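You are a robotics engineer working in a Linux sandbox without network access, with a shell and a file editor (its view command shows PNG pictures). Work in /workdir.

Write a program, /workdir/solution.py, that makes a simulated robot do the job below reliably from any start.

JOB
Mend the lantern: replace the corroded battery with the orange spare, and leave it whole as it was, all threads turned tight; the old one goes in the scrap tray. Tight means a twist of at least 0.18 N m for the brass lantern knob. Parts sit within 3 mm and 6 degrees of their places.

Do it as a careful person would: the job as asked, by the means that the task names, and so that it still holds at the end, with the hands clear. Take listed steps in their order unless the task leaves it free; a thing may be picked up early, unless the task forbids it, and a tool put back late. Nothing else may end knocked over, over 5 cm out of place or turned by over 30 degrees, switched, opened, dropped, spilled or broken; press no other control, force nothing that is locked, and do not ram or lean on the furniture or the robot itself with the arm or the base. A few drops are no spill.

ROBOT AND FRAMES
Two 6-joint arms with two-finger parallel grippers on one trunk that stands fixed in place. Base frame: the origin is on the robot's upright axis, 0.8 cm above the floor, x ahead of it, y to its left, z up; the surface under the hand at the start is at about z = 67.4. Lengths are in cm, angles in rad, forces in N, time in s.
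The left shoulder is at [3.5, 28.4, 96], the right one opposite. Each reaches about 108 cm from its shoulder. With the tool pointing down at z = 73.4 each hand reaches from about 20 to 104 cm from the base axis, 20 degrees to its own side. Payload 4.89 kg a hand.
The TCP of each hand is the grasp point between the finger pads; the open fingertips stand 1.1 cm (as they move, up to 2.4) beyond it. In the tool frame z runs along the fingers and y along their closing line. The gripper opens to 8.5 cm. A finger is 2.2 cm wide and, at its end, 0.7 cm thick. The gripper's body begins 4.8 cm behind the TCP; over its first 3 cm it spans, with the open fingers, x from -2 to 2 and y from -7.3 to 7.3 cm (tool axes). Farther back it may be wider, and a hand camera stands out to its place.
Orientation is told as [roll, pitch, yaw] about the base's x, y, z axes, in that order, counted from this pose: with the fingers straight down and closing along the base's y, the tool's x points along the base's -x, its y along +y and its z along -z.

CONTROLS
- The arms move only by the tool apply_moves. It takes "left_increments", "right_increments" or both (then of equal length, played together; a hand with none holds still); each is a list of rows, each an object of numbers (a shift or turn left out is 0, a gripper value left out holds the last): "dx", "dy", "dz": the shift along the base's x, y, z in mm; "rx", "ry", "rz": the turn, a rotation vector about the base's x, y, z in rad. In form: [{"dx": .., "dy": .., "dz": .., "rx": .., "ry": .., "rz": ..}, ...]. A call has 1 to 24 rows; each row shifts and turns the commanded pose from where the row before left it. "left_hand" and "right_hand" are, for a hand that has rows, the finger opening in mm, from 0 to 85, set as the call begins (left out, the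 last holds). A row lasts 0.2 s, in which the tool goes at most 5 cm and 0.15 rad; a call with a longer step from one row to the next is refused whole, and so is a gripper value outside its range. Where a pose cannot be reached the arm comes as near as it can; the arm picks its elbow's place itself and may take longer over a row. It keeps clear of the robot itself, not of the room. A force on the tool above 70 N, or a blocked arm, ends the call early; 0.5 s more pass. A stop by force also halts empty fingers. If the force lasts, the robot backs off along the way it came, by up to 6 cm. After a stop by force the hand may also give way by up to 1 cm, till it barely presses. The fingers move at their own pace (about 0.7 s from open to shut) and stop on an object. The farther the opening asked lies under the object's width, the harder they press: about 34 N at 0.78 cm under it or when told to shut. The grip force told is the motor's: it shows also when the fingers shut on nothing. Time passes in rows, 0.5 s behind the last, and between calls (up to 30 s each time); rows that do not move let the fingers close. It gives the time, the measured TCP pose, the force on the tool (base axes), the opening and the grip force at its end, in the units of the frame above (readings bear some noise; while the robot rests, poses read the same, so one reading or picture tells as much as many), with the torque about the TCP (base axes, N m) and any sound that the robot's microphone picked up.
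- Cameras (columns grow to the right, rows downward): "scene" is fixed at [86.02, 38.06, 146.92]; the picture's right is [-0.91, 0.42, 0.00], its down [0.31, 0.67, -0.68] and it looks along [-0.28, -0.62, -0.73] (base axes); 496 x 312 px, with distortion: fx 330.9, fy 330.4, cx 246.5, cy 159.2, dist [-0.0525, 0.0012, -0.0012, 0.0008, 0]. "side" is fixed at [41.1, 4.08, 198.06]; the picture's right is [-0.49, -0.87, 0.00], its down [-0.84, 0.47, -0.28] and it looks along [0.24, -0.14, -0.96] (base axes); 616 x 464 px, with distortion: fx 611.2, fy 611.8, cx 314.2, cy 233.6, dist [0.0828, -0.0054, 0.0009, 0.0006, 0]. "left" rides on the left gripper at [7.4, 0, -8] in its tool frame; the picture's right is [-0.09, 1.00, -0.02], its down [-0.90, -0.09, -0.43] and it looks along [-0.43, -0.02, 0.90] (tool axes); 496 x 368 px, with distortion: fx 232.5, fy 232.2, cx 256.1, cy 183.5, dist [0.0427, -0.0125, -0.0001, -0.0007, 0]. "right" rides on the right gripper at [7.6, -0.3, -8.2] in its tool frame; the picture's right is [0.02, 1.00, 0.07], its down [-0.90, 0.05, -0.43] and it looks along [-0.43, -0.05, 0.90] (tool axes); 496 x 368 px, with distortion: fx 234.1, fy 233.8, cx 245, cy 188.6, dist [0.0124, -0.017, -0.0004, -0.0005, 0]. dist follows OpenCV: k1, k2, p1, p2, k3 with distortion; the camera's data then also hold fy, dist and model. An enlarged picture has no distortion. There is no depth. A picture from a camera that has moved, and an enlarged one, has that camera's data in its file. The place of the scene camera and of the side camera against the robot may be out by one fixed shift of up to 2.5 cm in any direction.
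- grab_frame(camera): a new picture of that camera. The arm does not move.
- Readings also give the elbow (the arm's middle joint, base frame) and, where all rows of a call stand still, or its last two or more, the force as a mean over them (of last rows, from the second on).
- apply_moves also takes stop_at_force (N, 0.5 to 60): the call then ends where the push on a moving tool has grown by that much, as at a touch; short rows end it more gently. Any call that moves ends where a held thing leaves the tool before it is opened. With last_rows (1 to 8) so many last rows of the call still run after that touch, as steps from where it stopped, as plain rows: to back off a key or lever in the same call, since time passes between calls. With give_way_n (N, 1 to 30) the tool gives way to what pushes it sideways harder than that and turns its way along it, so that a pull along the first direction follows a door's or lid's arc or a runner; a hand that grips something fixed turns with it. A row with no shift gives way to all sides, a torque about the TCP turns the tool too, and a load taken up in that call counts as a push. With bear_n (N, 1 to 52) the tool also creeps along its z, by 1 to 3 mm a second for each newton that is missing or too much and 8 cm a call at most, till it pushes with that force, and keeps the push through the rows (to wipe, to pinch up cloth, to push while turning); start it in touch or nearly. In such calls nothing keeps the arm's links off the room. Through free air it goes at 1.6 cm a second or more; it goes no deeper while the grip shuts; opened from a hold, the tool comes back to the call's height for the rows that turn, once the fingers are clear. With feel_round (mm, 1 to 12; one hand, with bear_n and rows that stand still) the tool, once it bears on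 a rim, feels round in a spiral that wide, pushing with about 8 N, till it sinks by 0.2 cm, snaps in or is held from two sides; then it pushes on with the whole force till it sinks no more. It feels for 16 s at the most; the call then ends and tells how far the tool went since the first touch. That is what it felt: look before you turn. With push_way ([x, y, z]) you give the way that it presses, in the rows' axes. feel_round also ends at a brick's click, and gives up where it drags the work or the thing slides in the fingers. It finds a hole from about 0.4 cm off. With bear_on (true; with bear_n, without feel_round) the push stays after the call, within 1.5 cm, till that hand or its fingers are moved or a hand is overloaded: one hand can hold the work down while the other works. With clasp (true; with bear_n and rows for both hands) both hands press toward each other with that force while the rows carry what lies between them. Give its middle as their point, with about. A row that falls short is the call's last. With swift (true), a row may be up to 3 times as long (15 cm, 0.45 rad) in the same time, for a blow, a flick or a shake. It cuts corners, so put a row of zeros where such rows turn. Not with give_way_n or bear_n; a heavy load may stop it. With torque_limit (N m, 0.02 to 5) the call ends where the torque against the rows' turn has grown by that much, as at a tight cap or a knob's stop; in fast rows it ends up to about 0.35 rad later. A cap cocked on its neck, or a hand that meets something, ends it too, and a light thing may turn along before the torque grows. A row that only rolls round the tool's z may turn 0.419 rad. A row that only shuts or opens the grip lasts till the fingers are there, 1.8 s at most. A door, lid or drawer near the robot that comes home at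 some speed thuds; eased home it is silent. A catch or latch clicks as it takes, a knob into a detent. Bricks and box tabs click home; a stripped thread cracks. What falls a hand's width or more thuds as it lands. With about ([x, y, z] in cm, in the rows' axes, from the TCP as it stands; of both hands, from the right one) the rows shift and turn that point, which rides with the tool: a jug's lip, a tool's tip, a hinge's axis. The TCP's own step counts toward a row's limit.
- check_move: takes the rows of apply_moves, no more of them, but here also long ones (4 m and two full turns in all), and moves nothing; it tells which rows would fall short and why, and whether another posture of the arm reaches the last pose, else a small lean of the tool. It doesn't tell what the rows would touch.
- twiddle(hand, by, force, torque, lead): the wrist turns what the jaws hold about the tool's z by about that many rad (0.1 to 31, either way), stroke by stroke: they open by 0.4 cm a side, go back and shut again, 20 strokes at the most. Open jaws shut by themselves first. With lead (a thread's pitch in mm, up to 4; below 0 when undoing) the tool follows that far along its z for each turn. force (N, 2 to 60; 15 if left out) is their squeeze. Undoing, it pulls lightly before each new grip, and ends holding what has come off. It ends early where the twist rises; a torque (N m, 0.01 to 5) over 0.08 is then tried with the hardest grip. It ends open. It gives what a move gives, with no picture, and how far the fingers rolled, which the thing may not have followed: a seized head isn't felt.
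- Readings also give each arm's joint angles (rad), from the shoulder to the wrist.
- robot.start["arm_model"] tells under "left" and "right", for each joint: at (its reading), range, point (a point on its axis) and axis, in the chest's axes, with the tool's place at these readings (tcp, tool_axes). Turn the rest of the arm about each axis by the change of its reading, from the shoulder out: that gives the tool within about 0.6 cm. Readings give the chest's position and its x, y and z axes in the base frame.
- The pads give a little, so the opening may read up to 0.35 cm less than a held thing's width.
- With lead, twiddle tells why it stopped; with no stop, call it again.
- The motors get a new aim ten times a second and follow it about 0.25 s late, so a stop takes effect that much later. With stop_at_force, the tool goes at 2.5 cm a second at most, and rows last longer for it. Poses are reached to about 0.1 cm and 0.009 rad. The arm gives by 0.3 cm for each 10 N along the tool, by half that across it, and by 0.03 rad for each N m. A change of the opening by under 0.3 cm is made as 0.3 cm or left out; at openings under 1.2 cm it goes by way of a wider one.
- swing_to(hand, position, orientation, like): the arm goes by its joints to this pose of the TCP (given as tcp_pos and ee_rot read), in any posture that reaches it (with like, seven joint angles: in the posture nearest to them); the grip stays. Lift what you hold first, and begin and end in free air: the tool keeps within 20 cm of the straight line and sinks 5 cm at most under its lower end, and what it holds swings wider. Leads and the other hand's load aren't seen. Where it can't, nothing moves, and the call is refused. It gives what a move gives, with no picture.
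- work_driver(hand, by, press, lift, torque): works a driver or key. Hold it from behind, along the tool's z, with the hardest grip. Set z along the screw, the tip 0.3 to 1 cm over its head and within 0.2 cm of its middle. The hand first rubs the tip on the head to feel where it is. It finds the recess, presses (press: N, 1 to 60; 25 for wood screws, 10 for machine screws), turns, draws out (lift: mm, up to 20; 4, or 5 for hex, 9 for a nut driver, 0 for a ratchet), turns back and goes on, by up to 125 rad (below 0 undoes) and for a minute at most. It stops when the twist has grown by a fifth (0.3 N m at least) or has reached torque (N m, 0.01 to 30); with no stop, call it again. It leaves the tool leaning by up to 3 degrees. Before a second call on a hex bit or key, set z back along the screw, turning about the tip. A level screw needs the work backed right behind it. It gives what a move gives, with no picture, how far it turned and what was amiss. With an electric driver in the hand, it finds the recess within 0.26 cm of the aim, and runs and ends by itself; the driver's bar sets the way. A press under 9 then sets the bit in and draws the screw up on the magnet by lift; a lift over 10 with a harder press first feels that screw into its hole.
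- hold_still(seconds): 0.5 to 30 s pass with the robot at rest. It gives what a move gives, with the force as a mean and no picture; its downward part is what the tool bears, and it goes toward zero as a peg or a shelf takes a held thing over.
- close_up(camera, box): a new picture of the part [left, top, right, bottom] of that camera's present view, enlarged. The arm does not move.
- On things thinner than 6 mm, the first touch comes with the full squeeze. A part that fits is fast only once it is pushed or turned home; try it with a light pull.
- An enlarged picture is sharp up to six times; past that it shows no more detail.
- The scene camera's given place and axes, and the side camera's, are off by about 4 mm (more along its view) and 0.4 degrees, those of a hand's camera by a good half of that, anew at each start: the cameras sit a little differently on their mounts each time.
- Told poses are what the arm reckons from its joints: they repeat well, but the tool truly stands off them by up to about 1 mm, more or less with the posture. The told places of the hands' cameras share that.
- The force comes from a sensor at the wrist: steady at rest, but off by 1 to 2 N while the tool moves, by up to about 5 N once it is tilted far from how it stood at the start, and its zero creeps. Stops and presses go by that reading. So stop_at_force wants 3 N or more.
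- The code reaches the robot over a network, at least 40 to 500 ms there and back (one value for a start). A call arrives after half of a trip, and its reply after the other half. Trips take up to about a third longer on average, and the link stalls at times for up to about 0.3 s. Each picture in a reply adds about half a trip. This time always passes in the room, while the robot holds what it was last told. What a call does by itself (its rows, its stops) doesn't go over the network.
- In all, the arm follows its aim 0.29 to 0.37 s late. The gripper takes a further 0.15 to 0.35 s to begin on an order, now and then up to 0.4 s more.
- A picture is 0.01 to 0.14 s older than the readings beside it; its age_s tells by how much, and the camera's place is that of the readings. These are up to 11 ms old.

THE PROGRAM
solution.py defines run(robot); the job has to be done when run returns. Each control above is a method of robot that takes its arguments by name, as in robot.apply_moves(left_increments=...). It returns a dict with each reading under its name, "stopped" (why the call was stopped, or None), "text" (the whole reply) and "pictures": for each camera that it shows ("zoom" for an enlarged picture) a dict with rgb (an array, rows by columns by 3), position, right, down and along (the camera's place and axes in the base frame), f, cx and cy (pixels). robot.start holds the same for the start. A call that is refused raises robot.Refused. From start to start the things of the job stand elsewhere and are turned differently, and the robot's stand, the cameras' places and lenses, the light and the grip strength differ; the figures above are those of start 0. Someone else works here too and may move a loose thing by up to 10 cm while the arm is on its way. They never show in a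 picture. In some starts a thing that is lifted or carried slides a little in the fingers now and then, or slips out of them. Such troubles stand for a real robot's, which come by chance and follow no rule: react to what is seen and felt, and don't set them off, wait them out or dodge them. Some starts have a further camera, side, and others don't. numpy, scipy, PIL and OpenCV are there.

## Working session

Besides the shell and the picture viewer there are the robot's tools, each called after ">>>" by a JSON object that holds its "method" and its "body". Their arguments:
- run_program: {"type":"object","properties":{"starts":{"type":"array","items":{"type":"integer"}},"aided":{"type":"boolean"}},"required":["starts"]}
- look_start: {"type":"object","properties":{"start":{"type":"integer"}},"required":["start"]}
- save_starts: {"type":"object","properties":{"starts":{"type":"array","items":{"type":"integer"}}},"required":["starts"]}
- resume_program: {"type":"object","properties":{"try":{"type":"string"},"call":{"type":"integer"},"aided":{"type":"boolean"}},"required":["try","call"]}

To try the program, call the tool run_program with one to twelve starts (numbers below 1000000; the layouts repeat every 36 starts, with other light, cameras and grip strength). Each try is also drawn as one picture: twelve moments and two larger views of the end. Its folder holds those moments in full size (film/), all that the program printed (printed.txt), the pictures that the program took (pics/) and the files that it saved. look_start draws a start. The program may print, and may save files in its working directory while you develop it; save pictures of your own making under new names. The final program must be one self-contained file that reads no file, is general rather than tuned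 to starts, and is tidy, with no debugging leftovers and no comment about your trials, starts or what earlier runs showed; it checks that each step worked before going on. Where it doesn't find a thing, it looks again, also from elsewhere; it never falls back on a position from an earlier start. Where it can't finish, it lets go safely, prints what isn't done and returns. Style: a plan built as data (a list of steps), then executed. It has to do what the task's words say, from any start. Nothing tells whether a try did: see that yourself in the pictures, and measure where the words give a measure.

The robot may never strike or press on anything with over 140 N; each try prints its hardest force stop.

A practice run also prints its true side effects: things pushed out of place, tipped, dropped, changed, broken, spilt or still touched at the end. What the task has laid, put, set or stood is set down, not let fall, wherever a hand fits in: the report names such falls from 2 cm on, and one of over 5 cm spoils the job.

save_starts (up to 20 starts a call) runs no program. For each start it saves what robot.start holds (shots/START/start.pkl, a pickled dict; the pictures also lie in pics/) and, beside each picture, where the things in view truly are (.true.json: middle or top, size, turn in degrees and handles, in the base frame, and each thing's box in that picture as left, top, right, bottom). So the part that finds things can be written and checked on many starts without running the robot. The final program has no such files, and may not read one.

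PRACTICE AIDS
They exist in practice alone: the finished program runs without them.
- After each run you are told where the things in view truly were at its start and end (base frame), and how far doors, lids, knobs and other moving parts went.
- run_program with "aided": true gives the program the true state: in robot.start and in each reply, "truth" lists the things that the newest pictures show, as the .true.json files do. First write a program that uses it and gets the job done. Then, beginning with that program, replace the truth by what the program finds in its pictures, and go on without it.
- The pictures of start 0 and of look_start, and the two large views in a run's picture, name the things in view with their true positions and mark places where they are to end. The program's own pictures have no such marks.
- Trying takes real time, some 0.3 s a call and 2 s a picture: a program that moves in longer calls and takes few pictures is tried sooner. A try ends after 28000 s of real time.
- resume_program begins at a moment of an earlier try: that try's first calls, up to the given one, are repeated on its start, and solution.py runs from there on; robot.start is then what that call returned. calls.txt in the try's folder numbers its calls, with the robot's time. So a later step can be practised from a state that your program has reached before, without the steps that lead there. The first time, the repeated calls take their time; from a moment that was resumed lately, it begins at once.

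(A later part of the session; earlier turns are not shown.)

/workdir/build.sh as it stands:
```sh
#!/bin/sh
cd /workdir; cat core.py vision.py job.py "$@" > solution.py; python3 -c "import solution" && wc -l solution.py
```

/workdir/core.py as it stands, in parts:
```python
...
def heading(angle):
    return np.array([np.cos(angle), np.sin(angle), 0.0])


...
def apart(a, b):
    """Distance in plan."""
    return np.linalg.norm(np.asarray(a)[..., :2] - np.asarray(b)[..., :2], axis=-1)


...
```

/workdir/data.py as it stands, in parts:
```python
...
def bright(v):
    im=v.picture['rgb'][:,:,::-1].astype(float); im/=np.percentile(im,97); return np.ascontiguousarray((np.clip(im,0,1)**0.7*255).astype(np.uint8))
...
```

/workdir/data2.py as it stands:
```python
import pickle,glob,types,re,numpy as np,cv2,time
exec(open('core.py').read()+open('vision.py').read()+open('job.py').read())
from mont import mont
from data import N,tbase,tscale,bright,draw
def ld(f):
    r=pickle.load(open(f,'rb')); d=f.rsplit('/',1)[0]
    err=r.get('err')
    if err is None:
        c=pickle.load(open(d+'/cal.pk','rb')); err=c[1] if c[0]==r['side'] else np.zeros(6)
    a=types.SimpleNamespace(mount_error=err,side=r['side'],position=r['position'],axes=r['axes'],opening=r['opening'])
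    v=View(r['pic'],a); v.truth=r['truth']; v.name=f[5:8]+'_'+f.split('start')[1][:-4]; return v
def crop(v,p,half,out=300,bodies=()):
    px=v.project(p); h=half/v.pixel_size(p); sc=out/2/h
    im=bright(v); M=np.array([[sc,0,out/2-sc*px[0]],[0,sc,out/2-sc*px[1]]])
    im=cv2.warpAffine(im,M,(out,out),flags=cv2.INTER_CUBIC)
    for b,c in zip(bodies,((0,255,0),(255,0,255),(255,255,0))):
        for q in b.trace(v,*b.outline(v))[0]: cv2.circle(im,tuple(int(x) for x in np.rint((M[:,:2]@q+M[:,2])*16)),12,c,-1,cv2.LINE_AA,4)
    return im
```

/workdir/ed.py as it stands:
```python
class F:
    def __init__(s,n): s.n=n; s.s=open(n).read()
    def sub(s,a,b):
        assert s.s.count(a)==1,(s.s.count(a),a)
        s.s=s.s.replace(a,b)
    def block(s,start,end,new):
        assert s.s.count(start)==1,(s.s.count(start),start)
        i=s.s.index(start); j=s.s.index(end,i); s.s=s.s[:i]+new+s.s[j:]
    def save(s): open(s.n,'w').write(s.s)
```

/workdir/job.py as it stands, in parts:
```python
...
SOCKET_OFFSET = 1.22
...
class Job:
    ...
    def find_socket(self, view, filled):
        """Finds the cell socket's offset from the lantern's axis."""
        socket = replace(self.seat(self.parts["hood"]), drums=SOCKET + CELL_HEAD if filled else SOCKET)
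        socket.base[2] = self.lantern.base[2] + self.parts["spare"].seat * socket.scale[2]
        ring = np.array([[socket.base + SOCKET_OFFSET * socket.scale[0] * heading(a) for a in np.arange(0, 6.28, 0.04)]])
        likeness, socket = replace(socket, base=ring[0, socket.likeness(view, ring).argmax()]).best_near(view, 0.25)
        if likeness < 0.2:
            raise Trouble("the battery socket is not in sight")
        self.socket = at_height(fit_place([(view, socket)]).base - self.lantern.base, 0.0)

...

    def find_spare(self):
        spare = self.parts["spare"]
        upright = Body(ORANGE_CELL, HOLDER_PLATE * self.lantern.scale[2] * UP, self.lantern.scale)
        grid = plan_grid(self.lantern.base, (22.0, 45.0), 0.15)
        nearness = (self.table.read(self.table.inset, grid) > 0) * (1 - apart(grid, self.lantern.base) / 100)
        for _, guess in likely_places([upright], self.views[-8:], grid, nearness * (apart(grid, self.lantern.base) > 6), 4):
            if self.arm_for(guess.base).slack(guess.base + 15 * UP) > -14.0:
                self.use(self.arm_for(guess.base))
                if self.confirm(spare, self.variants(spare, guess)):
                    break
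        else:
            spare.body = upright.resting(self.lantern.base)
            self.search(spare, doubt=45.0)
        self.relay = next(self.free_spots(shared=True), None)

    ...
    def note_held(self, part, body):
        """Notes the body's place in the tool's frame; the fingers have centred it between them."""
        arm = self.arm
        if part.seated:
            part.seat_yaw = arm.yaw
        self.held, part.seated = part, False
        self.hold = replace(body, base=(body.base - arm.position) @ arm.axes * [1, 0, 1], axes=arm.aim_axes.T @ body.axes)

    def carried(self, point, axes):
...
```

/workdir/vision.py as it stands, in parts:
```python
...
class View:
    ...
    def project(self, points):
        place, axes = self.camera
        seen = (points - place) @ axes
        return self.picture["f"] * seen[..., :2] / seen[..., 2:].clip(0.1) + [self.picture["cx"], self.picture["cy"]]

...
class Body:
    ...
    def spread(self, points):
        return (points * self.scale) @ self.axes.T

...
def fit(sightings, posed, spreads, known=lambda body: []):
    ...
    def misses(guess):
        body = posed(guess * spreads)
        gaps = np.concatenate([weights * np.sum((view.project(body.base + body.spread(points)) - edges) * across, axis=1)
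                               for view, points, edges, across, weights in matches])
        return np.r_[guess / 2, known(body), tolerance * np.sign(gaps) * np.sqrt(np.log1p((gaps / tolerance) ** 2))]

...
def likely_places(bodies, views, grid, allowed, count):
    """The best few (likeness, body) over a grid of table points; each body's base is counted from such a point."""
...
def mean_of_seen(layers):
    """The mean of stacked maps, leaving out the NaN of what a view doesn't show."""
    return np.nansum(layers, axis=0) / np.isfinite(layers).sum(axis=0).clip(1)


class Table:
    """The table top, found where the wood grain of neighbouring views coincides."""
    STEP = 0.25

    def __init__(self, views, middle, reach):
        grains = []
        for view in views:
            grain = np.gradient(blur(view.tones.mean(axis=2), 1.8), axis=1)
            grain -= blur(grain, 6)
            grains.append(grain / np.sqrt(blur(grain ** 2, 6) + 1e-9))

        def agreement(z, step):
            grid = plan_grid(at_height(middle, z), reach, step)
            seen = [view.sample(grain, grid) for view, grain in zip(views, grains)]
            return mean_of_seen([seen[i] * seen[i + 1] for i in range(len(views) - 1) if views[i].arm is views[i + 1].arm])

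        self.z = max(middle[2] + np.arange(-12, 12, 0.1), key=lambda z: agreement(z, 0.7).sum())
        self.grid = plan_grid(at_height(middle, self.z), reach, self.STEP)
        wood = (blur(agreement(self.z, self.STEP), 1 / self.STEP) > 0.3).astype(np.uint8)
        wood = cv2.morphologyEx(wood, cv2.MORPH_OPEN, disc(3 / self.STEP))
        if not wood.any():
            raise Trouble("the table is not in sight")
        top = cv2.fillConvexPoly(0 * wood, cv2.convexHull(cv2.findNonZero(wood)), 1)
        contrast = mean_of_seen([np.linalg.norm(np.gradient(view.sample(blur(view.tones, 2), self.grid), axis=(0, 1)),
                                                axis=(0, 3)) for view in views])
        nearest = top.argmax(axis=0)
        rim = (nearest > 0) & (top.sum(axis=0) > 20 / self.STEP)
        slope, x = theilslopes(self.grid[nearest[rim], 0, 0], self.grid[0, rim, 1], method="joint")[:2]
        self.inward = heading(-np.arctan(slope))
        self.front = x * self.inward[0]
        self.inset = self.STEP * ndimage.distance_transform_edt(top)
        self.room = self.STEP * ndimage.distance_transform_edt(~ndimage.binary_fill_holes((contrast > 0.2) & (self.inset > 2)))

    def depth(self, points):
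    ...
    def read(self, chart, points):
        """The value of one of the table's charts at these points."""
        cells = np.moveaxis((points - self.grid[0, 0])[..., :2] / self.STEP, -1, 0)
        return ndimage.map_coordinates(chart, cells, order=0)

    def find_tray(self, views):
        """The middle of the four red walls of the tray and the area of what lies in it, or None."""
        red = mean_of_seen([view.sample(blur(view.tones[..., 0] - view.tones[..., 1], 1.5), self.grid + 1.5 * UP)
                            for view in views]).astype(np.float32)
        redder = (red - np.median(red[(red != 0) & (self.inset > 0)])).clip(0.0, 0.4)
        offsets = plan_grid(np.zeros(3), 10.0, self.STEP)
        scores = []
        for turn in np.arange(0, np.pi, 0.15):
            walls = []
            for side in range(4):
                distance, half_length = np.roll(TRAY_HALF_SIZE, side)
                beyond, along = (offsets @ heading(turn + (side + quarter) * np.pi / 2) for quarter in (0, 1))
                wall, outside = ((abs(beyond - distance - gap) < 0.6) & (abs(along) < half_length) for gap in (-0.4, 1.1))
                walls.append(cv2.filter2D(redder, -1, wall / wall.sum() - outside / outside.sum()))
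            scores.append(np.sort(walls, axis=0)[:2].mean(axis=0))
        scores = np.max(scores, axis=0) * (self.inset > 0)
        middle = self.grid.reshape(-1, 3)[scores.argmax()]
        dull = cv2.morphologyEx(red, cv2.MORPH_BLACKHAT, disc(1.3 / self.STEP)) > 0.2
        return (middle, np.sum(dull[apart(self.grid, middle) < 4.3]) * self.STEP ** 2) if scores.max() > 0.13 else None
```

```bash
cd /workdir && python3 - <<'E'
from ed import F
v=F('vision.py')
v.sub('''        gaps = np.concatenate([weights * np.sum((view.project(body.base + body.spread(points)) - edges) * across, axis=1)
                               for view, points, edges, across, weights in matches])
''','''        gaps = np.hstack([weights * np.sum((view.project(body.base + body.spread(points)) - edges) * across, axis=1)
                          for view, points, edges, across, weights in matches])
''')
v.sub('''            return mean_of_seen([seen[i] * seen[i + 1] for i in range(len(views) - 1) if views[i].arm is views[i + 1].arm])
''','''            return mean_of_seen([seen[i] * seen[i + 1] for i in range(len(views) - 1)
                                 if views[i].arm is views[i + 1].arm])
''')
v.sub('''        self.room = self.STEP * ndimage.distance_transform_edt(~ndimage.binary_fill_holes((contrast > 0.2) & (self.inset > 2)))
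''','''        clutter = ndimage.binary_fill_holes((contrast > 0.2) & (self.inset > 2))
        self.room = self.STEP * ndimage.distance_transform_edt(~clutter)
''')
v.sub('''                wall, outside = ((abs(beyond - distance - gap) < 0.6) & (abs(along) < half_length) for gap in (-0.4, 1.1))
''','''                wall, outside = ((abs(beyond - distance - gap) < 0.6) & (abs(along) < half_length)
                                 for gap in (-0.4, 1.1))
''')
v.sub('''    """The table top, found where the wood grain of neighbouring views coincides."""
''','''    """The table top, found where the wood grain of neighbouring views coincides.

    Its charts tell for each point how far it is from the top's edge (`inset`) and from things on it (`room`).
    """
''')
v.save()
j=F('job.py')
j.sub('''        ring = np.array([[socket.base + SOCKET_OFFSET * socket.scale[0] * heading(a) for a in np.arange(0, 6.28, 0.04)]])
''','''        ring = socket.base + socket.spread([[SOCKET_OFFSET * heading(turn) for turn in np.arange(0, 2 * np.pi, 0.04)]])
''')
j.sub('''        nearness = (self.table.read(self.table.inset, grid) > 0) * (1 - apart(grid, self.lantern.base) / 100)
        for _, guess in likely_places([upright], self.views[-8:], grid, nearness * (apart(grid, self.lantern.base) > 6), 4):
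''','''        distance = apart(grid, self.lantern.base)
        nearness = (self.table.read(self.table.inset, grid) > 0) * (distance > 6) * (1 - distance / 100)
        for _, guess in likely_places([upright], self.views[-8:], grid, nearness, 4):
''')
j.sub('''    def find_spare(self):
''','''    def find_spare(self):
        """Checks the likeliest places of the survey from close by, and keeps a spot free for passing things over."""
''')
j.sub('''        self.hold = replace(body, base=(body.base - arm.position) @ arm.axes * [1, 0, 1], axes=arm.aim_axes.T @ body.axes)
''','''        base = (body.base - arm.position) @ arm.axes * [1, 0, 1]
        self.hold = replace(body, base=base, axes=arm.aim_axes.T @ body.axes)
''')
j.save()
E
for f in core.py vision.py job.py; do awk -v f=$f 'length>120{print f":"NR": "length}' $f; done; ./build.sh dev.py
```

```text
1483 solution.py
```

>>> {"method": "run_program", "body": {"starts": [78,109,110,111,113,115,117,119,120,122,126,127], "aided": true}}

```text
start 78: the program ran to its end; ended at 616 s after 250 calls; force stops 0; side effects: none; picture: runs/023_start78/film.png
truly, at the start (base frame, cm): cast lantern foot middle [81.0, 6.0, 71.1], turned -133.0 degrees; clear lantern globe middle [81.0, 6.0, 70.4], turned -133.0 degrees; solar lantern hood middle [81.0, 6.0, 73.9], turned -133.0 degrees; orange spare middle [78.5, 19.0, 69.4], turned 32.0 degrees; brass lantern knob middle [81.0, 6.0, 75.9], turned 64.0 degrees; corroded battery middle [81.8, 6.9, 70.7], turned -133.0 degrees; scrap top [79.7, -23.8, 66.5], turned -99.0 degrees; scrap tray middle [79.7, -23.8, 67.2], turned -99.0 degrees; spare cell holder middle [80.1, 19.3, 67.3], turned -106.0 degrees
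truly, at the end (base frame, cm): cast lantern foot middle [81.0, 5.9, 71.1], turned -133.0 degrees; clear lantern globe middle [81.1, 5.9, 70.4], turned -133.0 degrees; solar lantern hood middle [81.1, 5.9, 73.9], turned -133.0 degrees; orange spare middle [81.9, 6.8, 70.7], turned -93.0 degrees; brass lantern knob middle [81.0, 5.9, 75.7], turned -31.0 degrees; corroded battery middle [80.1, -24.2, 67.1], turned 17.0 degrees; scrap top [79.7, -23.8, 66.5], turned -99.0 degrees
truly, parts that move: light meter power button slides from 0 (shut) to 2 (open) mm: -0 at the start, -0 to -0 on the way, -0 at the end; copper pickup ring turns from -20 (shut) to 20 (open) degrees: -1.1 at the start, -1.1 to -1.1 on the way, -1.1 at the end; tachometer button slides from 0 (shut) to 2 (open) mm: -0 at the start, -0 to -0 on the way, -0 at the end; tester jaw slides from 8 (shut) to 0 (open) mm: 0 at the start, 0 to 0 on the way, 0 at the end
The knob is tightened to 0.34 N m.
The lantern is mended.

start 109: the program ran to its end; ended at 612 s after 257 calls; force stops 0; side effects: none; picture: runs/023_start109/film.png
truly, at the start (base frame, cm): cast lantern foot middle [78.2, -23.3, 73.6], turned -148.0 degrees; clear lantern globe middle [78.2, -23.3, 72.9], turned -148.0 degrees; solar lantern hood middle [78.2, -23.3, 76.7], turned -148.0 degrees; orange spare middle [80.6, 2.9, 71.8], turned -107.0 degrees; brass lantern knob middle [78.2, -23.3, 78.7], turned -100.0 degrees; corroded battery middle [79.2, -22.6, 73.2], turned -148.0 degrees; scrap top [74.8, -46.3, 68.6], turned -104.0 degrees; spare cell holder middle [79.3, 5.4, 69.5], turned -92.0 degrees; scrap tray middle [74.8, -46.3, 69.3], turned -104.0 degrees; tester jaw middle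 [87.7, -60.9, 70.5], slid to 0.0 (shut 0.9, open 0.0); battery tester middle [87.5, -57.7, 69.6], turned -115.0 degrees
truly, at the end (base frame, cm): cast lantern foot middle [78.0, -23.2, 73.6], turned -149.0 degrees; clear lantern globe middle [78.1, -23.1, 72.9], turned -150.0 degrees; solar lantern hood middle [78.1, -23.1, 76.7], turned -150.0 degrees; orange spare middle [79.1, -22.6, 73.2], turned 82.0 degrees; brass lantern knob middle [78.0, -23.2, 78.6], turned 102.0 degrees; corroded battery middle [74.7, -46.2, 69.3], turned -128.0 degrees; scrap top [74.8, -46.3, 68.6], turned -104.0 degrees; scrap tray middle [74.8, -46.3, 69.3], turned -104.0 degrees
truly, parts that move: tester jaw slides from 9 (shut) to 0 (open) mm: 0 at the start, 0 to 0 on the way, 0 at the end; tachometer button slides from 0 (shut) to 2 (open) mm: -0 at the start, -0 to -0 on the way, -0 at the end; copper pickup ring turns from -20 (shut) to 20 (open) degrees: 0.5 at the start, 0.5 to 0.5 on the way, 0.5 at the end; light meter power button slides from 0 (shut) to 2 (open) mm: -0 at the start, -0 to -0 on the way, -0 at the end
The knob is tightened to 0.34 N m.
The lantern is mended.

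start 110: the program ran to its end; ended at 681 s after 275 calls; force stops 0; side effects: none; picture: runs/023_start110/film.png
truly, at the start (base frame, cm): cast lantern foot middle [81.4, 5.7, 75.9], turned -87.0 degrees; clear lantern globe middle [81.4, 5.7, 75.2], turned -87.0 degrees; solar lantern hood middle [81.4, 5.7, 78.9], turned -87.0 degrees; orange spare middle [87.8, 23.3, 74.1], turned -80.0 degrees; brass lantern knob middle [81.4, 5.7, 80.8], turned -87.0 degrees; corroded battery middle [81.4, 7.0, 75.5], turned -87.0 degrees; scrap top [88.9, -26.4, 71.1], turned -97.0 degrees
truly, at the end (base frame, cm): cast lantern foot middle [81.3, 5.8, 75.9], turned -80.0 degrees; clear lantern globe middle [81.2, 5.8, 75.2], turned -80.0 degrees; solar lantern hood middle [81.3, 5.7, 78.9], turned -80.0 degrees; orange spare middle [81.1, 7.0, 75.5], turned -157.0 degrees; brass lantern knob middle [81.3, 5.8, 80.8], turned 90.0 degrees; corroded battery middle [89.4, -26.5, 71.7], turned 68.0 degrees; scrap top [88.9, -26.5, 71.1], turned -97.0 degrees
truly, parts that move: light meter power button slides from 0 (shut) to 2 (open) mm: -0 at the start, -0 to -0 on the way, -0 at the end; tachometer button slides from 0 (shut) to 2 (open) mm: -0 at the start, -0 to -0 on the way, -0 at the end; copper pickup ring turns from -20 (shut) to 20 (open) degrees: 0.7 at the start, 0.7 to 0.7 on the way, 0.7 at the end; flashlight button slides from 0 (shut) to 2 (open) mm: -0 at the start, -0 to -0 on the way, -0 at the end; tester jaw slides from 8 (shut) to 0 (open) mm: 0 at the start, 0 to 0 on the way, 0 at the end
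The knob is tightened to 0.35 N m.
The lantern is mended.

start 111: the program ran to its end; ended at 623 s after 253 calls; force stops 0; side effects: none; picture: runs/023_start111/film.png
truly, at the start (base frame, cm): cast lantern foot middle [79.9, 34.5, 72.9], turned -77.0 degrees; clear lantern globe middle [79.9, 34.5, 72.3], turned -77.0 degrees; solar lantern hood middle [79.9, 34.5, 75.8], turned -77.0 degrees; orange spare middle [78.5, 49.1, 71.2], turned -29.0 degrees; brass lantern knob middle [79.9, 34.5, 77.7], turned -77.0 degrees; corroded battery middle [79.6, 35.7, 72.5], turned -77.0 degrees; scrap top [91.6, 6.6, 68.2], turned -68.0 degrees; spare cell holder middle [76.7, 51.5, 69.0], turned -95.0 degrees
truly, at the end (base frame, cm): cast lantern foot middle [79.9, 34.7, 72.9], turned -74.0 degrees; clear lantern globe middle [79.9, 34.7, 72.3], turned -73.0 degrees; solar lantern hood middle [79.9, 34.7, 75.8], turned -73.0 degrees; orange spare middle [79.5, 35.9, 72.5], turned -119.0 degrees; brass lantern knob middle [79.9, 34.7, 77.7], turned -67.0 degrees; corroded battery middle [91.6, 7.6, 68.9], turned -4.0 degrees; scrap top [91.6, 6.6, 68.2], turned -68.0 degrees; spare cell holder middle [76.7, 51.5, 69.0], turned -95.0 degrees
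truly, parts that move: copper pickup ring turns from -20 (shut) to 20 (open) degrees: -0 at the start, -0 to -0 on the way, -0 at the end; pickup leads turns from -4 (shut) to 30 (open) degrees: 0 at the start, 0 to 0 on the way, 0 at the end; tachometer button slides from 0 (shut) to 2 (open) mm: -0 at the start, -0 to -0 on the way, -0 at the end; tester jaw slides from 8 (shut) to 0 (open) mm: 0 at the start, 0 to 0 on the way, 0 at the end
The knob is tightened to 0.39 N m.
The lantern is mended.

start 113: the program ran to its end; ended at 570 s after 245 calls; force stops 0; side effects: none; picture: runs/023_start113/film.png
truly, at the start (base frame, cm): cast lantern foot middle [73.4, 37.9, 69.8], turned -69.0 degrees; clear lantern globe middle [73.4, 37.9, 69.1], turned -69.0 degrees; solar lantern hood middle [73.4, 37.9, 72.7], turned -69.0 degrees; orange spare middle [70.0, 50.2, 68.1], turned 34.0 degrees; brass lantern knob middle [73.4, 37.9, 74.6], turned 39.0 degrees; corroded battery middle [73.0, 39.0, 69.4], turned -69.0 degrees; scrap top [83.6, 11.8, 65.2], turned -111.0 degrees; spare cell holder middle [69.7, 50.0, 66.0], turned -59.0 degrees
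truly, at the end (base frame, cm): cast lantern foot middle [73.5, 38.0, 69.8], turned -69.0 degrees; clear lantern globe middle [73.5, 38.0, 69.1], turned -69.0 degrees; solar lantern hood middle [73.4, 37.9, 72.7], turned -69.0 degrees; orange spare middle [73.1, 39.1, 69.4], turned -53.0 degrees; brass lantern knob middle [73.5, 38.0, 74.5], turned -86.0 degrees; corroded battery middle [82.8, 12.5, 65.8], turned -126.0 degrees; scrap top [83.6, 11.8, 65.2], turned -111.0 degrees; spare cell holder middle [69.7, 50.0, 66.0], turned -59.0 degrees
truly, parts that move: light meter power button slides from 0 (shut) to 2 (open) mm: -0 at the start, -0 to -0 on the way, -0 at the end; copper pickup ring turns from -20 (shut) to 20 (open) degrees: -2.7 at the start, -2.7 to -2.7 on the way, -2.7 at the end; pickup leads turns from -4 (shut) to 30 (open) degrees: -1.2 at the start, -1.2 to -1.2 on the way, -1.2 at the end; flashlight button slides from 0 (shut) to 2 (open) mm: -0 at the start, -0 to -0 on the way, -0 at the end; tachometer button slides from 0 (shut) to 2 (open) mm: -0 at the start, -0 to -0 on the way, -0 at the end; tester jaw slides from 8 (shut) to 0 (open) mm: 0 at the start, 0 to 0 on the way, 0 at the end
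The knob is tightened to 0.39 N m.
The lantern is mended.

start 115: the program ran to its end; ended at 657 s after 279 calls; force stops 0; side effects: none; picture: runs/023_start115/film.png
truly, at the start (base frame, cm): cast lantern foot middle [83.0, -8.9, 72.1], turned -63.0 degrees; clear lantern globe middle [83.0, -8.9, 71.5], turned -63.0 degrees; solar lantern hood middle [83.0, -8.9, 75.0], turned -63.0 degrees; orange spare middle [86.3, 13.8, 70.4], turned 77.0 degrees; brass lantern knob middle [83.0, -8.9, 76.9], turned -41.0 degrees; corroded battery middle [82.5, -7.8, 71.8], turned -63.0 degrees; scrap top [82.5, -36.3, 67.6], turned -69.0 degrees; scrap tray middle [82.5, -36.3, 68.3], turned -69.0 degrees; spare cell holder middle [86.8, 15.4, 68.3], turned -108.0 degrees; battery middle [88.9, -52.0, 68.2], turned 1.0 degrees; battery middle [88.6, -54.3, 68.2], turned 1.0 degrees
truly, at the end (base frame, cm): cast lantern foot middle [83.2, -8.6, 72.1], turned -70.0 degrees; clear lantern globe middle [83.2, -8.6, 71.5], turned -65.0 degrees; solar lantern hood middle [83.2, -8.6, 75.0], turned -65.0 degrees; orange spare middle [82.7, -7.4, 71.8], turned -11.0 degrees; brass lantern knob middle [83.2, -8.6, 76.8], turned -67.0 degrees; corroded battery middle [82.2, -35.8, 68.2], turned -144.0 degrees; scrap top [82.5, -36.3, 67.6], turned -69.0 degrees
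truly, parts that move: copper pickup ring turns from -20 (shut) to 20 (open) degrees: 0.6 at the start, 0.6 to 0.6 on the way, 0.6 at the end; tachometer button slides from 0 (shut) to 2 (open) mm: -0 at the start, -0 to -0 on the way, -0 at the end; light meter power button slides from 0 (shut) to 2 (open) mm: -0 at the start, -0 to -0 on the way, -0 at the end; flashlight button slides from 0 (shut) to 2 (open) mm: -0 at the start, -0 to -0 on the way, -0 at the end; tester jaw slides from 9 (shut) to 0 (open) mm: 0 at the start, 0 to 0 on the way, 0 at the end
The knob is tightened to 0.37 N m.
The lantern is mended.

start 117: the program ran to its end; ended at 1028 s after 434 calls; force stops 0; side effects: none; picture: runs/023_start117/film.png
truly, at the start (base frame, cm): cast lantern foot middle [85.9, -2.2, 78.0], turned -98.0 degrees; clear lantern globe middle [85.9, -2.2, 77.2], turned -98.0 degrees; solar lantern hood middle [85.9, -2.2, 81.1], turned -98.0 degrees; orange spare middle [93.8, 11.1, 76.1], turned 165.0 degrees; brass lantern knob middle [85.9, -2.2, 83.2], turned -61.0 degrees; corroded battery middle [86.1, -1.0, 77.5], turned -98.0 degrees; scrap top [86.6, -30.6, 72.9], turned -101.0 degrees
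truly, at the end (base frame, cm): cast lantern foot middle [83.5, -3.3, 78.0], turned -104.0 degrees; clear lantern globe middle [83.5, -3.4, 77.2], turned -104.0 degrees; solar lantern hood middle [83.5, -3.4, 81.0], turned -100.0 degrees; orange spare middle [83.8, -2.1, 77.5], turned 49.0 degrees; brass lantern knob middle [83.5, -3.3, 83.0], turned 39.0 degrees; corroded battery middle [85.2, -29.6, 73.6], turned 58.0 degrees; scrap top [86.6, -30.6, 72.9], turned -101.0 degrees
truly, parts that move: tachometer button slides from 0 (shut) to 2 (open) mm: -0 at the start, -0 to -0 on the way, -0 at the end; pickup leads turns from -4 (shut) to 30 (open) degrees: 0.2 at the start, 0.2 to 0.2 on the way, 0.2 at the end; copper pickup ring turns from -20 (shut) to 20 (open) degrees: 0.1 at the start, 0.1 to 0.1 on the way, 0.1 at the end; light meter power button slides from 0 (shut) to 2 (open) mm: -0 at the start, -0 to -0 on the way, -0 at the end; tester jaw slides from 8 (shut) to 0 (open) mm: 0 at the start, 0 to 0 on the way, 0 at the end; compass needle turns from 0 (shut) to 360 (open) degrees: -0 at the start, -0 to -0 on the way, -0 at the end; green board lead turns from 0 (shut) to 40 (open) degrees: 8 at the start, 8 to 8 on the way, 8 at the end; flashlight button slides from 0 (shut) to 2 (open) mm: -0 at the start, -0 to -0 on the way, -0 at the end
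Trouble: stopped in row 5 (right hand): the held thing left the tool; the commanded pose is now the measured one
Trouble: the spare is not to be found
Trouble: the spare did not meet the table
Trouble: the spare did not meet the table
The knob is tightened to 0.34 N m.
The lantern is mended.

start 119: the program ran to its end; ended at 704 s after 262 calls; force stops 0; side effects: none; picture: runs/023_start119/film.png
truly, at the start (base frame, cm): cast lantern foot middle [78.5, -15.4, 74.5], turned -116.0 degrees; clear lantern globe middle [78.5, -15.4, 73.7], turned -116.0 degrees; solar lantern hood middle [78.5, -15.4, 77.5], turned -116.0 degrees; orange spare middle [82.9, 10.9, 72.6], turned -30.0 degrees; brass lantern knob middle [78.5, -15.4, 79.5], turned 37.0 degrees; corroded battery middle [79.0, -14.3, 74.0], turned -116.0 degrees; scrap top [77.7, -28.9, 69.5], turned -83.0 degrees; spare cell holder middle [83.8, 14.0, 70.3], turned -85.0 degrees
truly, at the end (base frame, cm): cast lantern foot middle [78.5, -15.1, 74.5], turned -116.0 degrees; clear lantern globe middle [78.6, -15.2, 73.7], turned -115.0 degrees; solar lantern hood middle [78.6, -15.1, 77.5], turned -114.0 degrees; orange spare middle [79.1, -14.0, 74.0], turned -171.0 degrees; brass lantern knob middle [78.5, -15.1, 79.4], turned 89.0 degrees; corroded battery middle [78.2, -29.0, 70.1], turned 66.0 degrees; scrap top [77.8, -28.9, 69.5], turned -83.0 degrees
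truly, parts that move: tachometer button slides from 0 (shut) to 2 (open) mm: -0 at the start, -0 to -0 on the way, -0 at the end; pickup leads turns from -4 (shut) to 30 (open) degrees: 0.3 at the start, 0.3 to 0.3 on the way, 0.3 at the end; copper pickup ring turns from -20 (shut) to 20 (open) degrees: 0.1 at the start, 0.1 to 0.1 on the way, 0.1 at the end; light meter power button slides from 0 (shut) to 2 (open) mm: -0 at the start, -0 to -0 on the way, -0 at the end; tester jaw slides from 8 (shut) to 0 (open) mm: 0 at the start, 0 to 0 on the way, 0 at the end
The knob is tightened to 0.35 N m.
The lantern is mended.

start 120: the program ran to its end; ended at 664 s after 257 calls; force stops 0; side effects: none; picture: runs/023_start120/film.png
truly, at the start (base frame, cm): cast lantern foot middle [81.0, 10.1, 78.0], turned -114.0 degrees; clear lantern globe middle [81.0, 10.1, 77.3], turned -114.0 degrees; solar lantern hood middle [81.0, 10.1, 81.1], turned -114.0 degrees; orange spare middle [74.9, 34.2, 76.1], turned 4.0 degrees; brass lantern knob middle [81.0, 10.1, 83.2], turned 140.0 degrees; corroded battery middle [81.5, 11.2, 77.6], turned -114.0 degrees; scrap top [72.7, -12.8, 72.9], turned -112.0 degrees; scrap tray middle [72.7, -12.8, 73.7], turned -112.0 degrees; spare cell holder middle [76.4, 34.0, 73.8], turned -82.0 degrees
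truly, at the end (base frame, cm): cast lantern foot middle [81.0, 10.3, 78.0], turned -113.0 degrees; clear lantern globe middle [81.0, 10.3, 77.3], turned -113.0 degrees; solar lantern hood middle [80.9, 10.3, 81.1], turned -115.0 degrees; orange spare middle [81.4, 11.4, 77.6], turned -114.0 degrees; brass lantern knob middle [81.0, 10.3, 83.1], turned 133.0 degrees; corroded battery middle [73.5, -12.6, 73.6], turned -146.0 degrees; scrap top [72.7, -12.8, 72.9], turned -112.0 degrees; spare cell holder middle [76.4, 34.0, 73.8], turned -82.0 degrees
truly, parts that move: tachometer button slides from 0 (shut) to 2 (open) mm: -0 at the start, -0 to -0 on the way, -0 at the end; pickup leads turns from -4 (shut) to 30 (open) degrees: -0.3 at the start, -0.3 to -0.3 on the way, -0.3 at the end; copper pickup ring turns from -20 (shut) to 20 (open) degrees: -0.9 at the start, -0.9 to -0.9 on the way, -0.9 at the end; tester jaw slides from 9 (shut) to 0 (open) mm: 0 at the start, 0 to 0 on the way, 0 at the end
The knob is tightened to 0.35 N m.
The lantern is mended.

start 122: the program ran to its end; ended at 878 s after 376 calls; force stops 0; side effects: none; picture: runs/023_start122/film.png
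truly, at the start (base frame, cm): cast lantern foot middle [92.4, -17.9, 75.0], turned -86.0 degrees; clear lantern globe middle [92.4, -17.9, 74.2], turned -86.0 degrees; solar lantern hood middle [92.4, -17.9, 78.0], turned -86.0 degrees; orange spare middle [97.7, 11.0, 73.1], turned -43.0 degrees; brass lantern knob middle [92.4, -17.9, 79.9], turned -86.0 degrees; corroded battery middle [92.3, -16.6, 74.5], turned -86.0 degrees; scrap top [86.7, -35.3, 70.0], turned -95.0 degrees; scrap tray middle [86.7, -35.3, 70.8], turned -95.0 degrees
truly, at the end (base frame, cm): cast lantern foot middle [90.3, -18.2, 75.0], turned -86.0 degrees; clear lantern globe middle [90.2, -18.2, 74.3], turned -85.0 degrees; solar lantern hood middle [84.5, -47.0, 70.7], turned -116.0 degrees; orange spare middle [90.2, -17.0, 76.0], turned -129.0 degrees; brass lantern knob middle [82.2, -11.8, 70.6], turned 147.0 degrees; corroded battery middle [86.9, -35.1, 70.7], turned -118.0 degrees; scrap top [86.7, -35.3, 70.0], turned -95.0 degrees
truly, parts that move: tachometer button slides from 0 (shut) to 2 (open) mm: -0 at the start, -0 to -0 on the way, -0 at the end; copper pickup ring turns from -20 (shut) to 20 (open) degrees: -1.3 at the start, -1.3 to -1.3 on the way, -1.3 at the end; tester jaw slides from 9 (shut) to 0 (open) mm: 0 at the start, 0 to 0 on the way, 0 at the end
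Trouble: the hood does not go home
Trouble: the hood does not go home
Trouble: the hood does not go home
Trouble: the hood does not go home
Not done: put the hood back; set the knob on the rod; screw the knob tight; stand the lantern where it was; look the work over; take the hands away.

start 126: the program ran to its end; ended at 659 s after 290 calls; force stops 0; side effects: none; picture: runs/023_start126/film.png
truly, at the start (base frame, cm): cast lantern foot middle [75.0, 6.0, 69.5], turned -135.0 degrees; clear lantern globe middle [75.0, 6.0, 68.8], turned -135.0 degrees; solar lantern hood middle [75.0, 6.0, 72.3], turned -135.0 degrees; orange spare middle [69.4, 31.5, 67.8], turned 173.0 degrees; brass lantern knob middle [75.0, 6.0, 74.1], turned -161.0 degrees; corroded battery middle [75.8, 6.8, 69.1], turned -135.0 degrees; scrap top [76.8, -14.2, 64.9], turned -65.0 degrees; spare cell holder middle [69.1, 33.1, 65.7], turned -81.0 degrees; scrap tray middle [76.8, -14.2, 65.6], turned -65.0 degrees; light meter power button middle [77.1, 44.6, 66.7], slid to -0.0 (shut 0.0, open 0.2); light meter middle [78.8, 47.1, 66.0], turned -34.0 degrees; battery tester middle [98.2, -19.8, 65.8], turned -65.0 degrees; tachometer button middle [95.4, -7.6, 67.4], slid to -0.0 (shut 0.0, open 0.2); tester jaw middle [100.5, -21.4, 66.6], slid to 0.0 (shut 0.8, open 0.0); battery middle [99.8, -28.0, 65.5], turned 21.0 degrees; battery middle [100.3, -30.1, 65.5], turned 21.0 degrees
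truly, at the end (base frame, cm): cast lantern foot middle [75.1, 5.9, 69.5], turned -137.0 degrees; clear lantern globe middle [75.1, 5.9, 68.8], turned -137.0 degrees; solar lantern hood middle [75.1, 5.9, 72.3], turned -133.0 degrees; orange spare middle [75.9, 6.6, 69.1], turned 34.0 degrees; brass lantern knob middle [75.1, 5.9, 74.0], turned -147.0 degrees; corroded battery middle [76.8, -14.5, 65.5], turned -19.0 degrees; scrap top [76.8, -14.2, 64.9], turned -65.0 degrees; spare cell holder middle [69.1, 33.1, 65.7], turned -81.0 degrees; light meter power button middle [77.1, 44.6, 66.7], slid to -0.0 (shut 0.0, open 0.2); light meter middle [78.8, 47.1, 66.0], turned -34.0 degrees
truly, parts that move: light meter power button slides from 0 (shut) to 2 (open) mm: -0 at the start, -0 to -0 on the way, -0 at the end; tachometer button slides from 0 (shut) to 2 (open) mm: -0 at the start, -0 to -0 on the way, -0 at the end; tester jaw slides from 8 (shut) to 0 (open) mm: 0 at the start, 0 to 0 on the way, 0 at the end; pickup leads turns from -4 (shut) to 30 (open) degrees: -1 at the start, -1 to -1 on the way, -1 at the end; copper pickup ring turns from -20 (shut) to 20 (open) degrees: -2.2 at the start, -2.2 to -2.2 on the way, -2.2 at the end; flashlight button slides from 0 (shut) to 2 (open) mm: -0 at the start, -0 to -0 on the way, -0 at the end
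Trouble: the fingers missed the globe
The knob is tightened to 0.34 N m.
The lantern is mended.

start 127: the program ran to its end; ended at 705 s after 274 calls; force stops 0; side effects: none; picture: runs/023_start127/film.png
truly, at the start (base frame, cm): cast lantern foot middle [89.3, 17.5, 68.8], turned -135.0 degrees; clear lantern globe middle [89.3, 17.5, 68.1], turned -135.0 degrees; solar lantern hood middle [89.3, 17.5, 71.6], turned -135.0 degrees; orange spare middle [78.9, 40.8, 67.1], turned -105.0 degrees; brass lantern knob middle [89.3, 17.5, 73.5], turned 26.0 degrees; corroded battery middle [90.1, 18.4, 68.4], turned -135.0 degrees; scrap top [87.8, -4.6, 64.2], turned -97.0 degrees; spare cell holder middle [78.7, 42.5, 65.0], turned -82.0 degrees
truly, at the end (base frame, cm): cast lantern foot middle [89.5, 17.4, 68.8], turned -135.0 degrees; clear lantern globe middle [89.5, 17.4, 68.1], turned -136.0 degrees; solar lantern hood middle [89.5, 17.4, 71.6], turned -136.0 degrees; orange spare middle [90.4, 18.3, 68.4], turned 111.0 degrees; brass lantern knob middle [89.5, 17.4, 73.4], turned -44.0 degrees; corroded battery middle [87.8, -3.7, 64.9], turned 5.0 degrees; scrap top [87.8, -4.6, 64.2], turned -97.0 degrees; spare cell holder middle [78.7, 42.5, 65.0], turned -82.0 degrees
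truly, parts that move: tachometer button slides from 0 (shut) to 2 (open) mm: -0 at the start, -0 to -0 on the way, -0 at the end; copper pickup ring turns from -20 (shut) to 20 (open) degrees: -0.6 at the start, -0.6 to -0.6 on the way, -0.6 at the end; tester jaw slides from 8 (shut) to 0 (open) mm: 0 at the start, 0 to 0 on the way, 0 at the end; light meter power button slides from 0 (shut) to 2 (open) mm: -0 at the start, -0 to -0 on the way, -0 at the end
The knob is tightened to 0.38 N m.
The lantern is mended.
```

```bash
cd /workdir; cat lg.py; grep -n "^> " runs/023_start122/log.txt | head -30
```

```text
import sys,re
# lg.py run from to [nomoves]: compact log
L=open('runs/%s/log.txt'%sys.argv[1]).read().split('\n')
for i,l in enumerate(L):
    if int(sys.argv[2])<=i+1<=int(sys.argv[3]):
        t=l.strip()
        if 'grip_stance' in t or t.startswith('< find_foot') or t.startswith('> find_foot'): continue
        if t.startswith('!!') and L[i-1].strip().startswith('!!'): continue
        if len(sys.argv)>4 and t.startswith('.') and 'stopped' not in t: continue
        t=re.sub(r'stops so far.*? N','',t); t=re.sub(r'stopped in row \d+\)?:','ST',t); t=t.replace('the force on the tool changed by as muc','force').replace(', ',' ')
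        t=re.sub(r'^\. (\d+) [\d.]+',r'.\1',t); t=re.sub(r' +',' ',t)
        print(i+1,t[:125])
1:> survey
14:> measure_lantern
26:> draw_near
42:> feel_lantern
50:> find_spare
67:> unscrew knob
119:> put_aside knob
130:> put_aside hood
153:> put_aside globe
176:> scrap old battery
216:> refit spare
294:> refit globe
337:> refit hood
406:> recover
417:> refit hood
490:> recover
501:> refit hood
569:> recover
580:> refit hood
652:> recover
```

```bash
cd /workdir && python3 lg.py 023_start122 176 196; echo ...; python3 lg.py 023_start122 216 294; ls runs/023_start122/*.pkl | sed 's|.*/||' | tr '\n' ' '
```

```text
176 > scrap old battery
177 > take old battery
179 .117 r [90.57 -18.09 84.36] [0.0 0.119] F [0.7 -1.2 -0.2] T 0.02 w 8.53
180 < best_near v20 1.50 = (0.61,B[ 90.58 -18.09 69.67])
182 < best_near v20 0.25 = (0.49,B[ 90.41 -16.82 72.18])
184 .119 r [90.54 -18.15 84.45] [-0.002 -1.48] F [1.0 -0.4 0.2] T -0.01 w 8.53
185 < best_near v21 1.50 = (0.63,B[ 90.55 -18.09 69.67])
187 < best_near v21 0.25 = (0.46,B[ 90.47 -16.8 72.18])
189 > grasp old battery [ 90.46 -16.79 77.09] -1.49 0.00
190 .121 r [90.47 -16.84 84.4] [-0.002 -1.494] F [0.8 -0.4 0.1] T -0.01 w 8.53
191 .122 r [90.46 -16.83 80.19] [0.0 -1.494] F [0.5 -0.5 0.3] T 0.02 w 2.29
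192 .123 r [90.46 -16.83 77.11] [0.0 -1.494] F [0.3 0.1 0.4] T 0.03 w 2.29
193 .124 r [90.46 -16.83 77.13] [0.0 -1.494] F [0.4 -0.1 0.6] T 0.03 w 1.27
194 > note_held old battery B[ 90.46 -16.79 72.18]
195 HOLD B[ 0.04 -0. 4.95][ 0. 0. -1.] -0.0
196 < tray_stance = ([ 84.89 -35.64 73.76],-2.81,-0.85)
...
216 > refit spare
217 > take spare
220 .134 r [86.76 -35.01 88.6] [0.0 -0.082] F [0.4 0.0 0.0] T 0.0 w 8.53
221 .135 r [48.0 -47.98 101.52] [0.0 -0.002] F [0.7 -0.1 -0.6] T 0.01 w 8.53
223 > confirm spare (B[98.61 11.36 69.67]) -0.18
224 .136 l [92.17 12.62 84.51] [0.0 -0.888] F [-0.2 0.3 0.2] T -0.02 w 8.53
225 .138 l [92.2 12.62 84.58] [-0.004 0.519] F [-0.1 -0.2 0.3] T -0.02 w 8.53
226 < best_near v24 1.50 = (0.46,B[98.37 10.43 69.67])
227 < best_near v25 1.50 = (0.41,B[98.57 11.41 69.67])
228 < confirm = True
229 FOUND [98.58 11.4 72.04] [0. 0. 1.] true [97.7 11.0 73.1] 0
231 > grasp spare [98.04 11.5 74.48] -0.18 0.35
232 .140 l [98.01 11.49 84.54] [-0.352 -0.192] F [-0.6 1.4 0.4] T -0.07 w 8.53
233 .141 l [98.01 11.57 77.68] [-0.354 -0.19] F [-0.6 1.4 0.9] T -0.07 w 3.12
234 .142 l [98.01 11.57 74.63] [-0.354 -0.19] F [-0.8 1.0 1.1] T -0.03 w 3.12
235 .143 l [97.98 11.49 74.55] [-0.354 -0.19] F [-0.8 1.4 1.0] T -0.04 w 3.12
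236 .144 l [98.0 11.4 74.66] [-0.356 -0.192] F [-0.4 0.4 3.9] T -0.1 w 1.33
237 > note_held spare B[98.58 11.4 69.67]
238 HOLD B[1.21 0. 4.87][-0.34 -0. -0.94] 0.35
239 > set_down
240 > lower [87. -4.8 74.66] -0.38 0.35
241 .145 l [84.5 -3.74 87.05] [-0.005 -0.382] F [-0.1 0.6 0.4] T -0.02 w 1.33
242 .146 l [87.0 -4.77 87.02] [-0.36 -0.381] F [-1.1 1.1 0.1] T -0.04 w 1.33 heard: thud
243 .147 l [87.02 -4.8 76.29] [-0.358 -0.382] F [-0.5 1.3 0.4] T -0.05 w 1.27
244 > sink 74.66 1.20
245 .148 l [87.0 -4.8 74.63] [-0.358 -0.382] F [-0.5 1.0 1.1] T -0.05 w 1.27 ST force
246 < sink = True
247 < lower = True
248 .149 l [86.97 -4.81 84.39] [-0.358 -0.382] F [-0.4 1.7 -0.3] T -0.06 w 2.68
253 .150 l [84.65 -3.85 84.39] [-0.005 -0.384] F [0.2 -0.2 0.5] T -0.03 w 8.53
254 .151 l [47.93 47.95 101.55] [-0.007 -0.007] F [0.0 0.3 0.3] T -0.05 w 8.53
256 > confirm spare (B[87.52 -5.02 69.67]) 0.28
257 .152 r [87.55 -4.9 84.28] [0.003 -0.012] F [0.4 -0.8 0.0] T 0.01 w 8.53
258 .153 r [87.53 -4.91 84.28] [0.003 -1.126] F [0.0 0.1 0.4] T 0.0 w 8.53
259 .155 r [87.54 -4.91 84.28] [0.003 0.279] F [0.3 -0.1 0.5] T 0.01 w 8.53
260 < best_near v26 1.50 = (0.37,B[86.94 -5.11 69.67])
261 < best_near v27 1.50 = (0.42,B[87.13 -4.58 69.67])
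262 < confirm = True
263 FOUND [87.13 -4.57 72.04] [0. 0. 1.] true [86.8 -4.8 73.1] 0
265 > grasp spare [87.13 -4.57 74.58] 0.28 0.00
266 .157 r [87.15 -4.46 84.29] [0.004 0.285] F [1.2 0.0 0.1] T -0.01 w 8.53
267 .158 r [87.13 -4.48 77.65] [0.004 0.285] F [0.1 0.4 0.3] T 0.01 w 3.17
268 .159 r [87.2 -4.52 74.52] [0.004 0.285] F [-0.8 0.0 0.5] T 0.01 w 3.17
269 .160 r [87.11 -4.47 74.52] [0.004 0.285] F [0.1 0.4 -0.1] T 0.0 w 3.17
270 .161 r [87.14 -4.63 74.63] [0.004 0.285] F [0.4 0.3 -0.3] T 0.0 w 3.17
271 .162 r [87.14 -4.62 74.63] [0.004 0.285] F [0.7 0.1 -0.1] T 0.0 w 1.33
272 > note_held spare B[87.13 -4.57 69.67]
273 HOLD B[-0.03 0. 4.96][ 0. 0. -1.] -0.0
275 .163 r [90.61 -18.14 86.99] [0.004 -1.492] F [0.7 0.3 -0.1] T -0.01 w 1.33
276 < best_near v28 1.50 = (0.64,B[ 90.56 -18.07 69.67])
278 < best_near v28 0.25 = (0.59,B[ 90.46 -16.81 72.18])
279 .165 r [90.46 -16.82 87.01] [0.004 -1.496] F [1.1 0.0 0.9] T -0.02 w 1.33
280 .166 r [90.48 -16.82 79.69] [0.004 -1.496] F [0.5 -0.5 0.0] T -0.01 w 1.33
281 .167 r [90.48 -16.82 79.72] [0.004 -1.496] F [0.8 -0.3 0.2] T -0.01 w 1.33
282 > sink 77.14
283 .168 r [90.51 -16.81 77.61] [0.004 -1.496] F [0.9 -0.5 0.4] T 0.01 w 1.33 stopped in row 1d): the force on the tool changed b
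284 < sink = True
285 .169 r [90.5 -16.81 84.38] [0.004 -1.496] F [-0.2 -0.1 -0.8] T -0.02 w 2.37
286 > seen_seated spare
288 .170 r [90.56 -18.16 84.41] [0.004 -1.496] F [1.0 0.5 0.0] T -0.01 w 8.53
289 < best_near v29 1.50 = (0.64,B[ 90.55 -18.08 69.67])
291 < best_near v29 0.25 = (0.33,B[ 90.49 -16.75 72.18])
292 < best_near v29 0.25 = (0.23,B[ 90.48 -16.9 72.18])
293 < seen_seated = True
294 > refit globe
v000_survey.pkl v001_survey.pkl v002_survey.pkl v003_survey.pkl v004_survey.pkl v005_survey.pkl v006_survey.pkl v007_survey.pkl v008_measure_lantern.pkl v009_measure_lantern.pkl v010_measure_lantern.pkl v011_measure_lantern.pkl v012_measure_lantern.pkl v013_find_foot.pkl v014_find_foot.pkl v015_confirm-spa.pkl v016_confirm-spa.pkl v017_find_foot.pkl v018_find_foot.pkl v019_find_foot.pkl v020_find_foot.pkl v021_find_foot.pkl v022_sight_tray.pkl v023_sight_tray.pkl v024_confirm-spa.pkl v025_confirm-spa.pkl v026_confirm-spa.pkl v027_confirm-spa.pkl v028_find_foot.pkl v029_find_foot.pkl v030_confirm-glo.pkl v031_confirm-glo.pkl v032_find_foot.pkl v033_find_foot.pkl v034_confirm-hoo.pkl v035_confirm-hoo.pkl v036_find_foot.pkl v037_confirm-hoo.pkl v038_confirm-hoo.pkl v039_find_foot.pkl v040_confirm-hoo.pkl v041_confirm-hoo.pkl v042_find_foot.pkl v043_confirm-hoo.pkl v044_confirm-hoo.pkl v045_find_foot.pkl 
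```

```bash
cd /workdir && cat gam.py; python3 lg.py 023_start122 50 66; cat > sh.py <<'E'
import sys
from data2 import *
# sh.py RUN cols n n n ... -> v/a.png
fs=[glob.glob('runs/%s/v%03d_*.pkl'%(sys.argv[1],int(n)))[0] for n in sys.argv[3:]]
ims=[]
for f in fs:
    v=ld(f); im=np.ascontiguousarray(bright(v)); cv2.putText(im,f.split('/')[-1][:-4],(5,15),0,.5,(255,255,0),1); ims.append(cv2.resize(im,(496,368)))
c=int(sys.argv[2]); ims+=[0*ims[0]]*(-len(ims)%c)
cv2.imwrite('v/a.png',np.vstack([np.hstack(ims[i:i+c]) for i in range(0,len(ims),c)])[...,::-1])
E
python3 sh.py 023_start122 3 15 16 24 25 26 27 28 29 32
```

```text
import sys,pickle,glob,cv2,numpy as np
from mont import mont
cols=int(sys.argv[1]); sc=float(sys.argv[2]); fs=sys.argv[3:]
def g(im):
    im=im.astype(float); im/=np.percentile(im,97); return (np.clip(im,0,1)**0.7*255).astype(np.uint8)
mont([cv2.resize(g(pickle.load(open(f,'rb'))['pic']['rgb'][:,:,::-1]),None,fx=sc,fy=sc,interpolation=cv2.INTER_AREA if sc<1 else cv2.INTER_CUBIC) for f in fs],cols,'v/a.png',[f.split('start')[1][:-4] for f in fs])
50 > find_spare
51 likely (0.24,B[97.97 11.16 70.83])
52 .44 r [90.49 -18.08 84.39] [0.003 0.129] F [0.9 -0.1 0.4] T -0.02 w 8.53
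53 .45 r [48.01 -48.07 101.64] [-0.002 0.005] F [0.9 -0.3 -0.2] T 0.0 w 8.53
54 > confirm spare (B[97.97 11.16 69.67],B[97.97 11.16 74.4 ][ 0. 0. -1.],B[97.97 11.16 70.83],B[97.97 11.16 75.56][ 0. 0. -1.])
55 .46 l [92.07 12.28 84.44] [-0.002 -0.886] F [0.0 0.0 0.3] T -0.02 w 8.53
56 .48 l [92.06 12.3 84.52] [-0.004 0.518] F [-0.5 -0.2 0.3] T -0.02 w 8.53
57 < best_near v15 1.50 = (0.46,B[98.36 10.43 69.67])
58 < best_near v16 1.50 = (0.45,B[98.61 11.36 69.67])
59 < best_near v15 1.50 = (0.37,B[97.85 10.83 74.4 ][ 0. 0. -1.])
60 < best_near v16 1.50 = (0.38,B[98.51 11.37 74.4 ][ 0. 0. -1.])
61 < best_near v15 1.50 = (0.35,B[97.74 10.88 70.83])
62 < best_near v16 1.50 = (0.35,B[97.69 11.16 70.83])
63 < best_near v15 1.50 = (0.22,B[97.3 11.2 75.56][ 0. 0. -1.])
64 < best_near v16 1.50 = (0.33,B[97.85 11.2 75.56][ 0. 0. -1.])
65 < confirm = True
66 FOUND [98.61 11.36 72.04] [0. 0. 1.] true [97.7 11.0 73.1] 0
```

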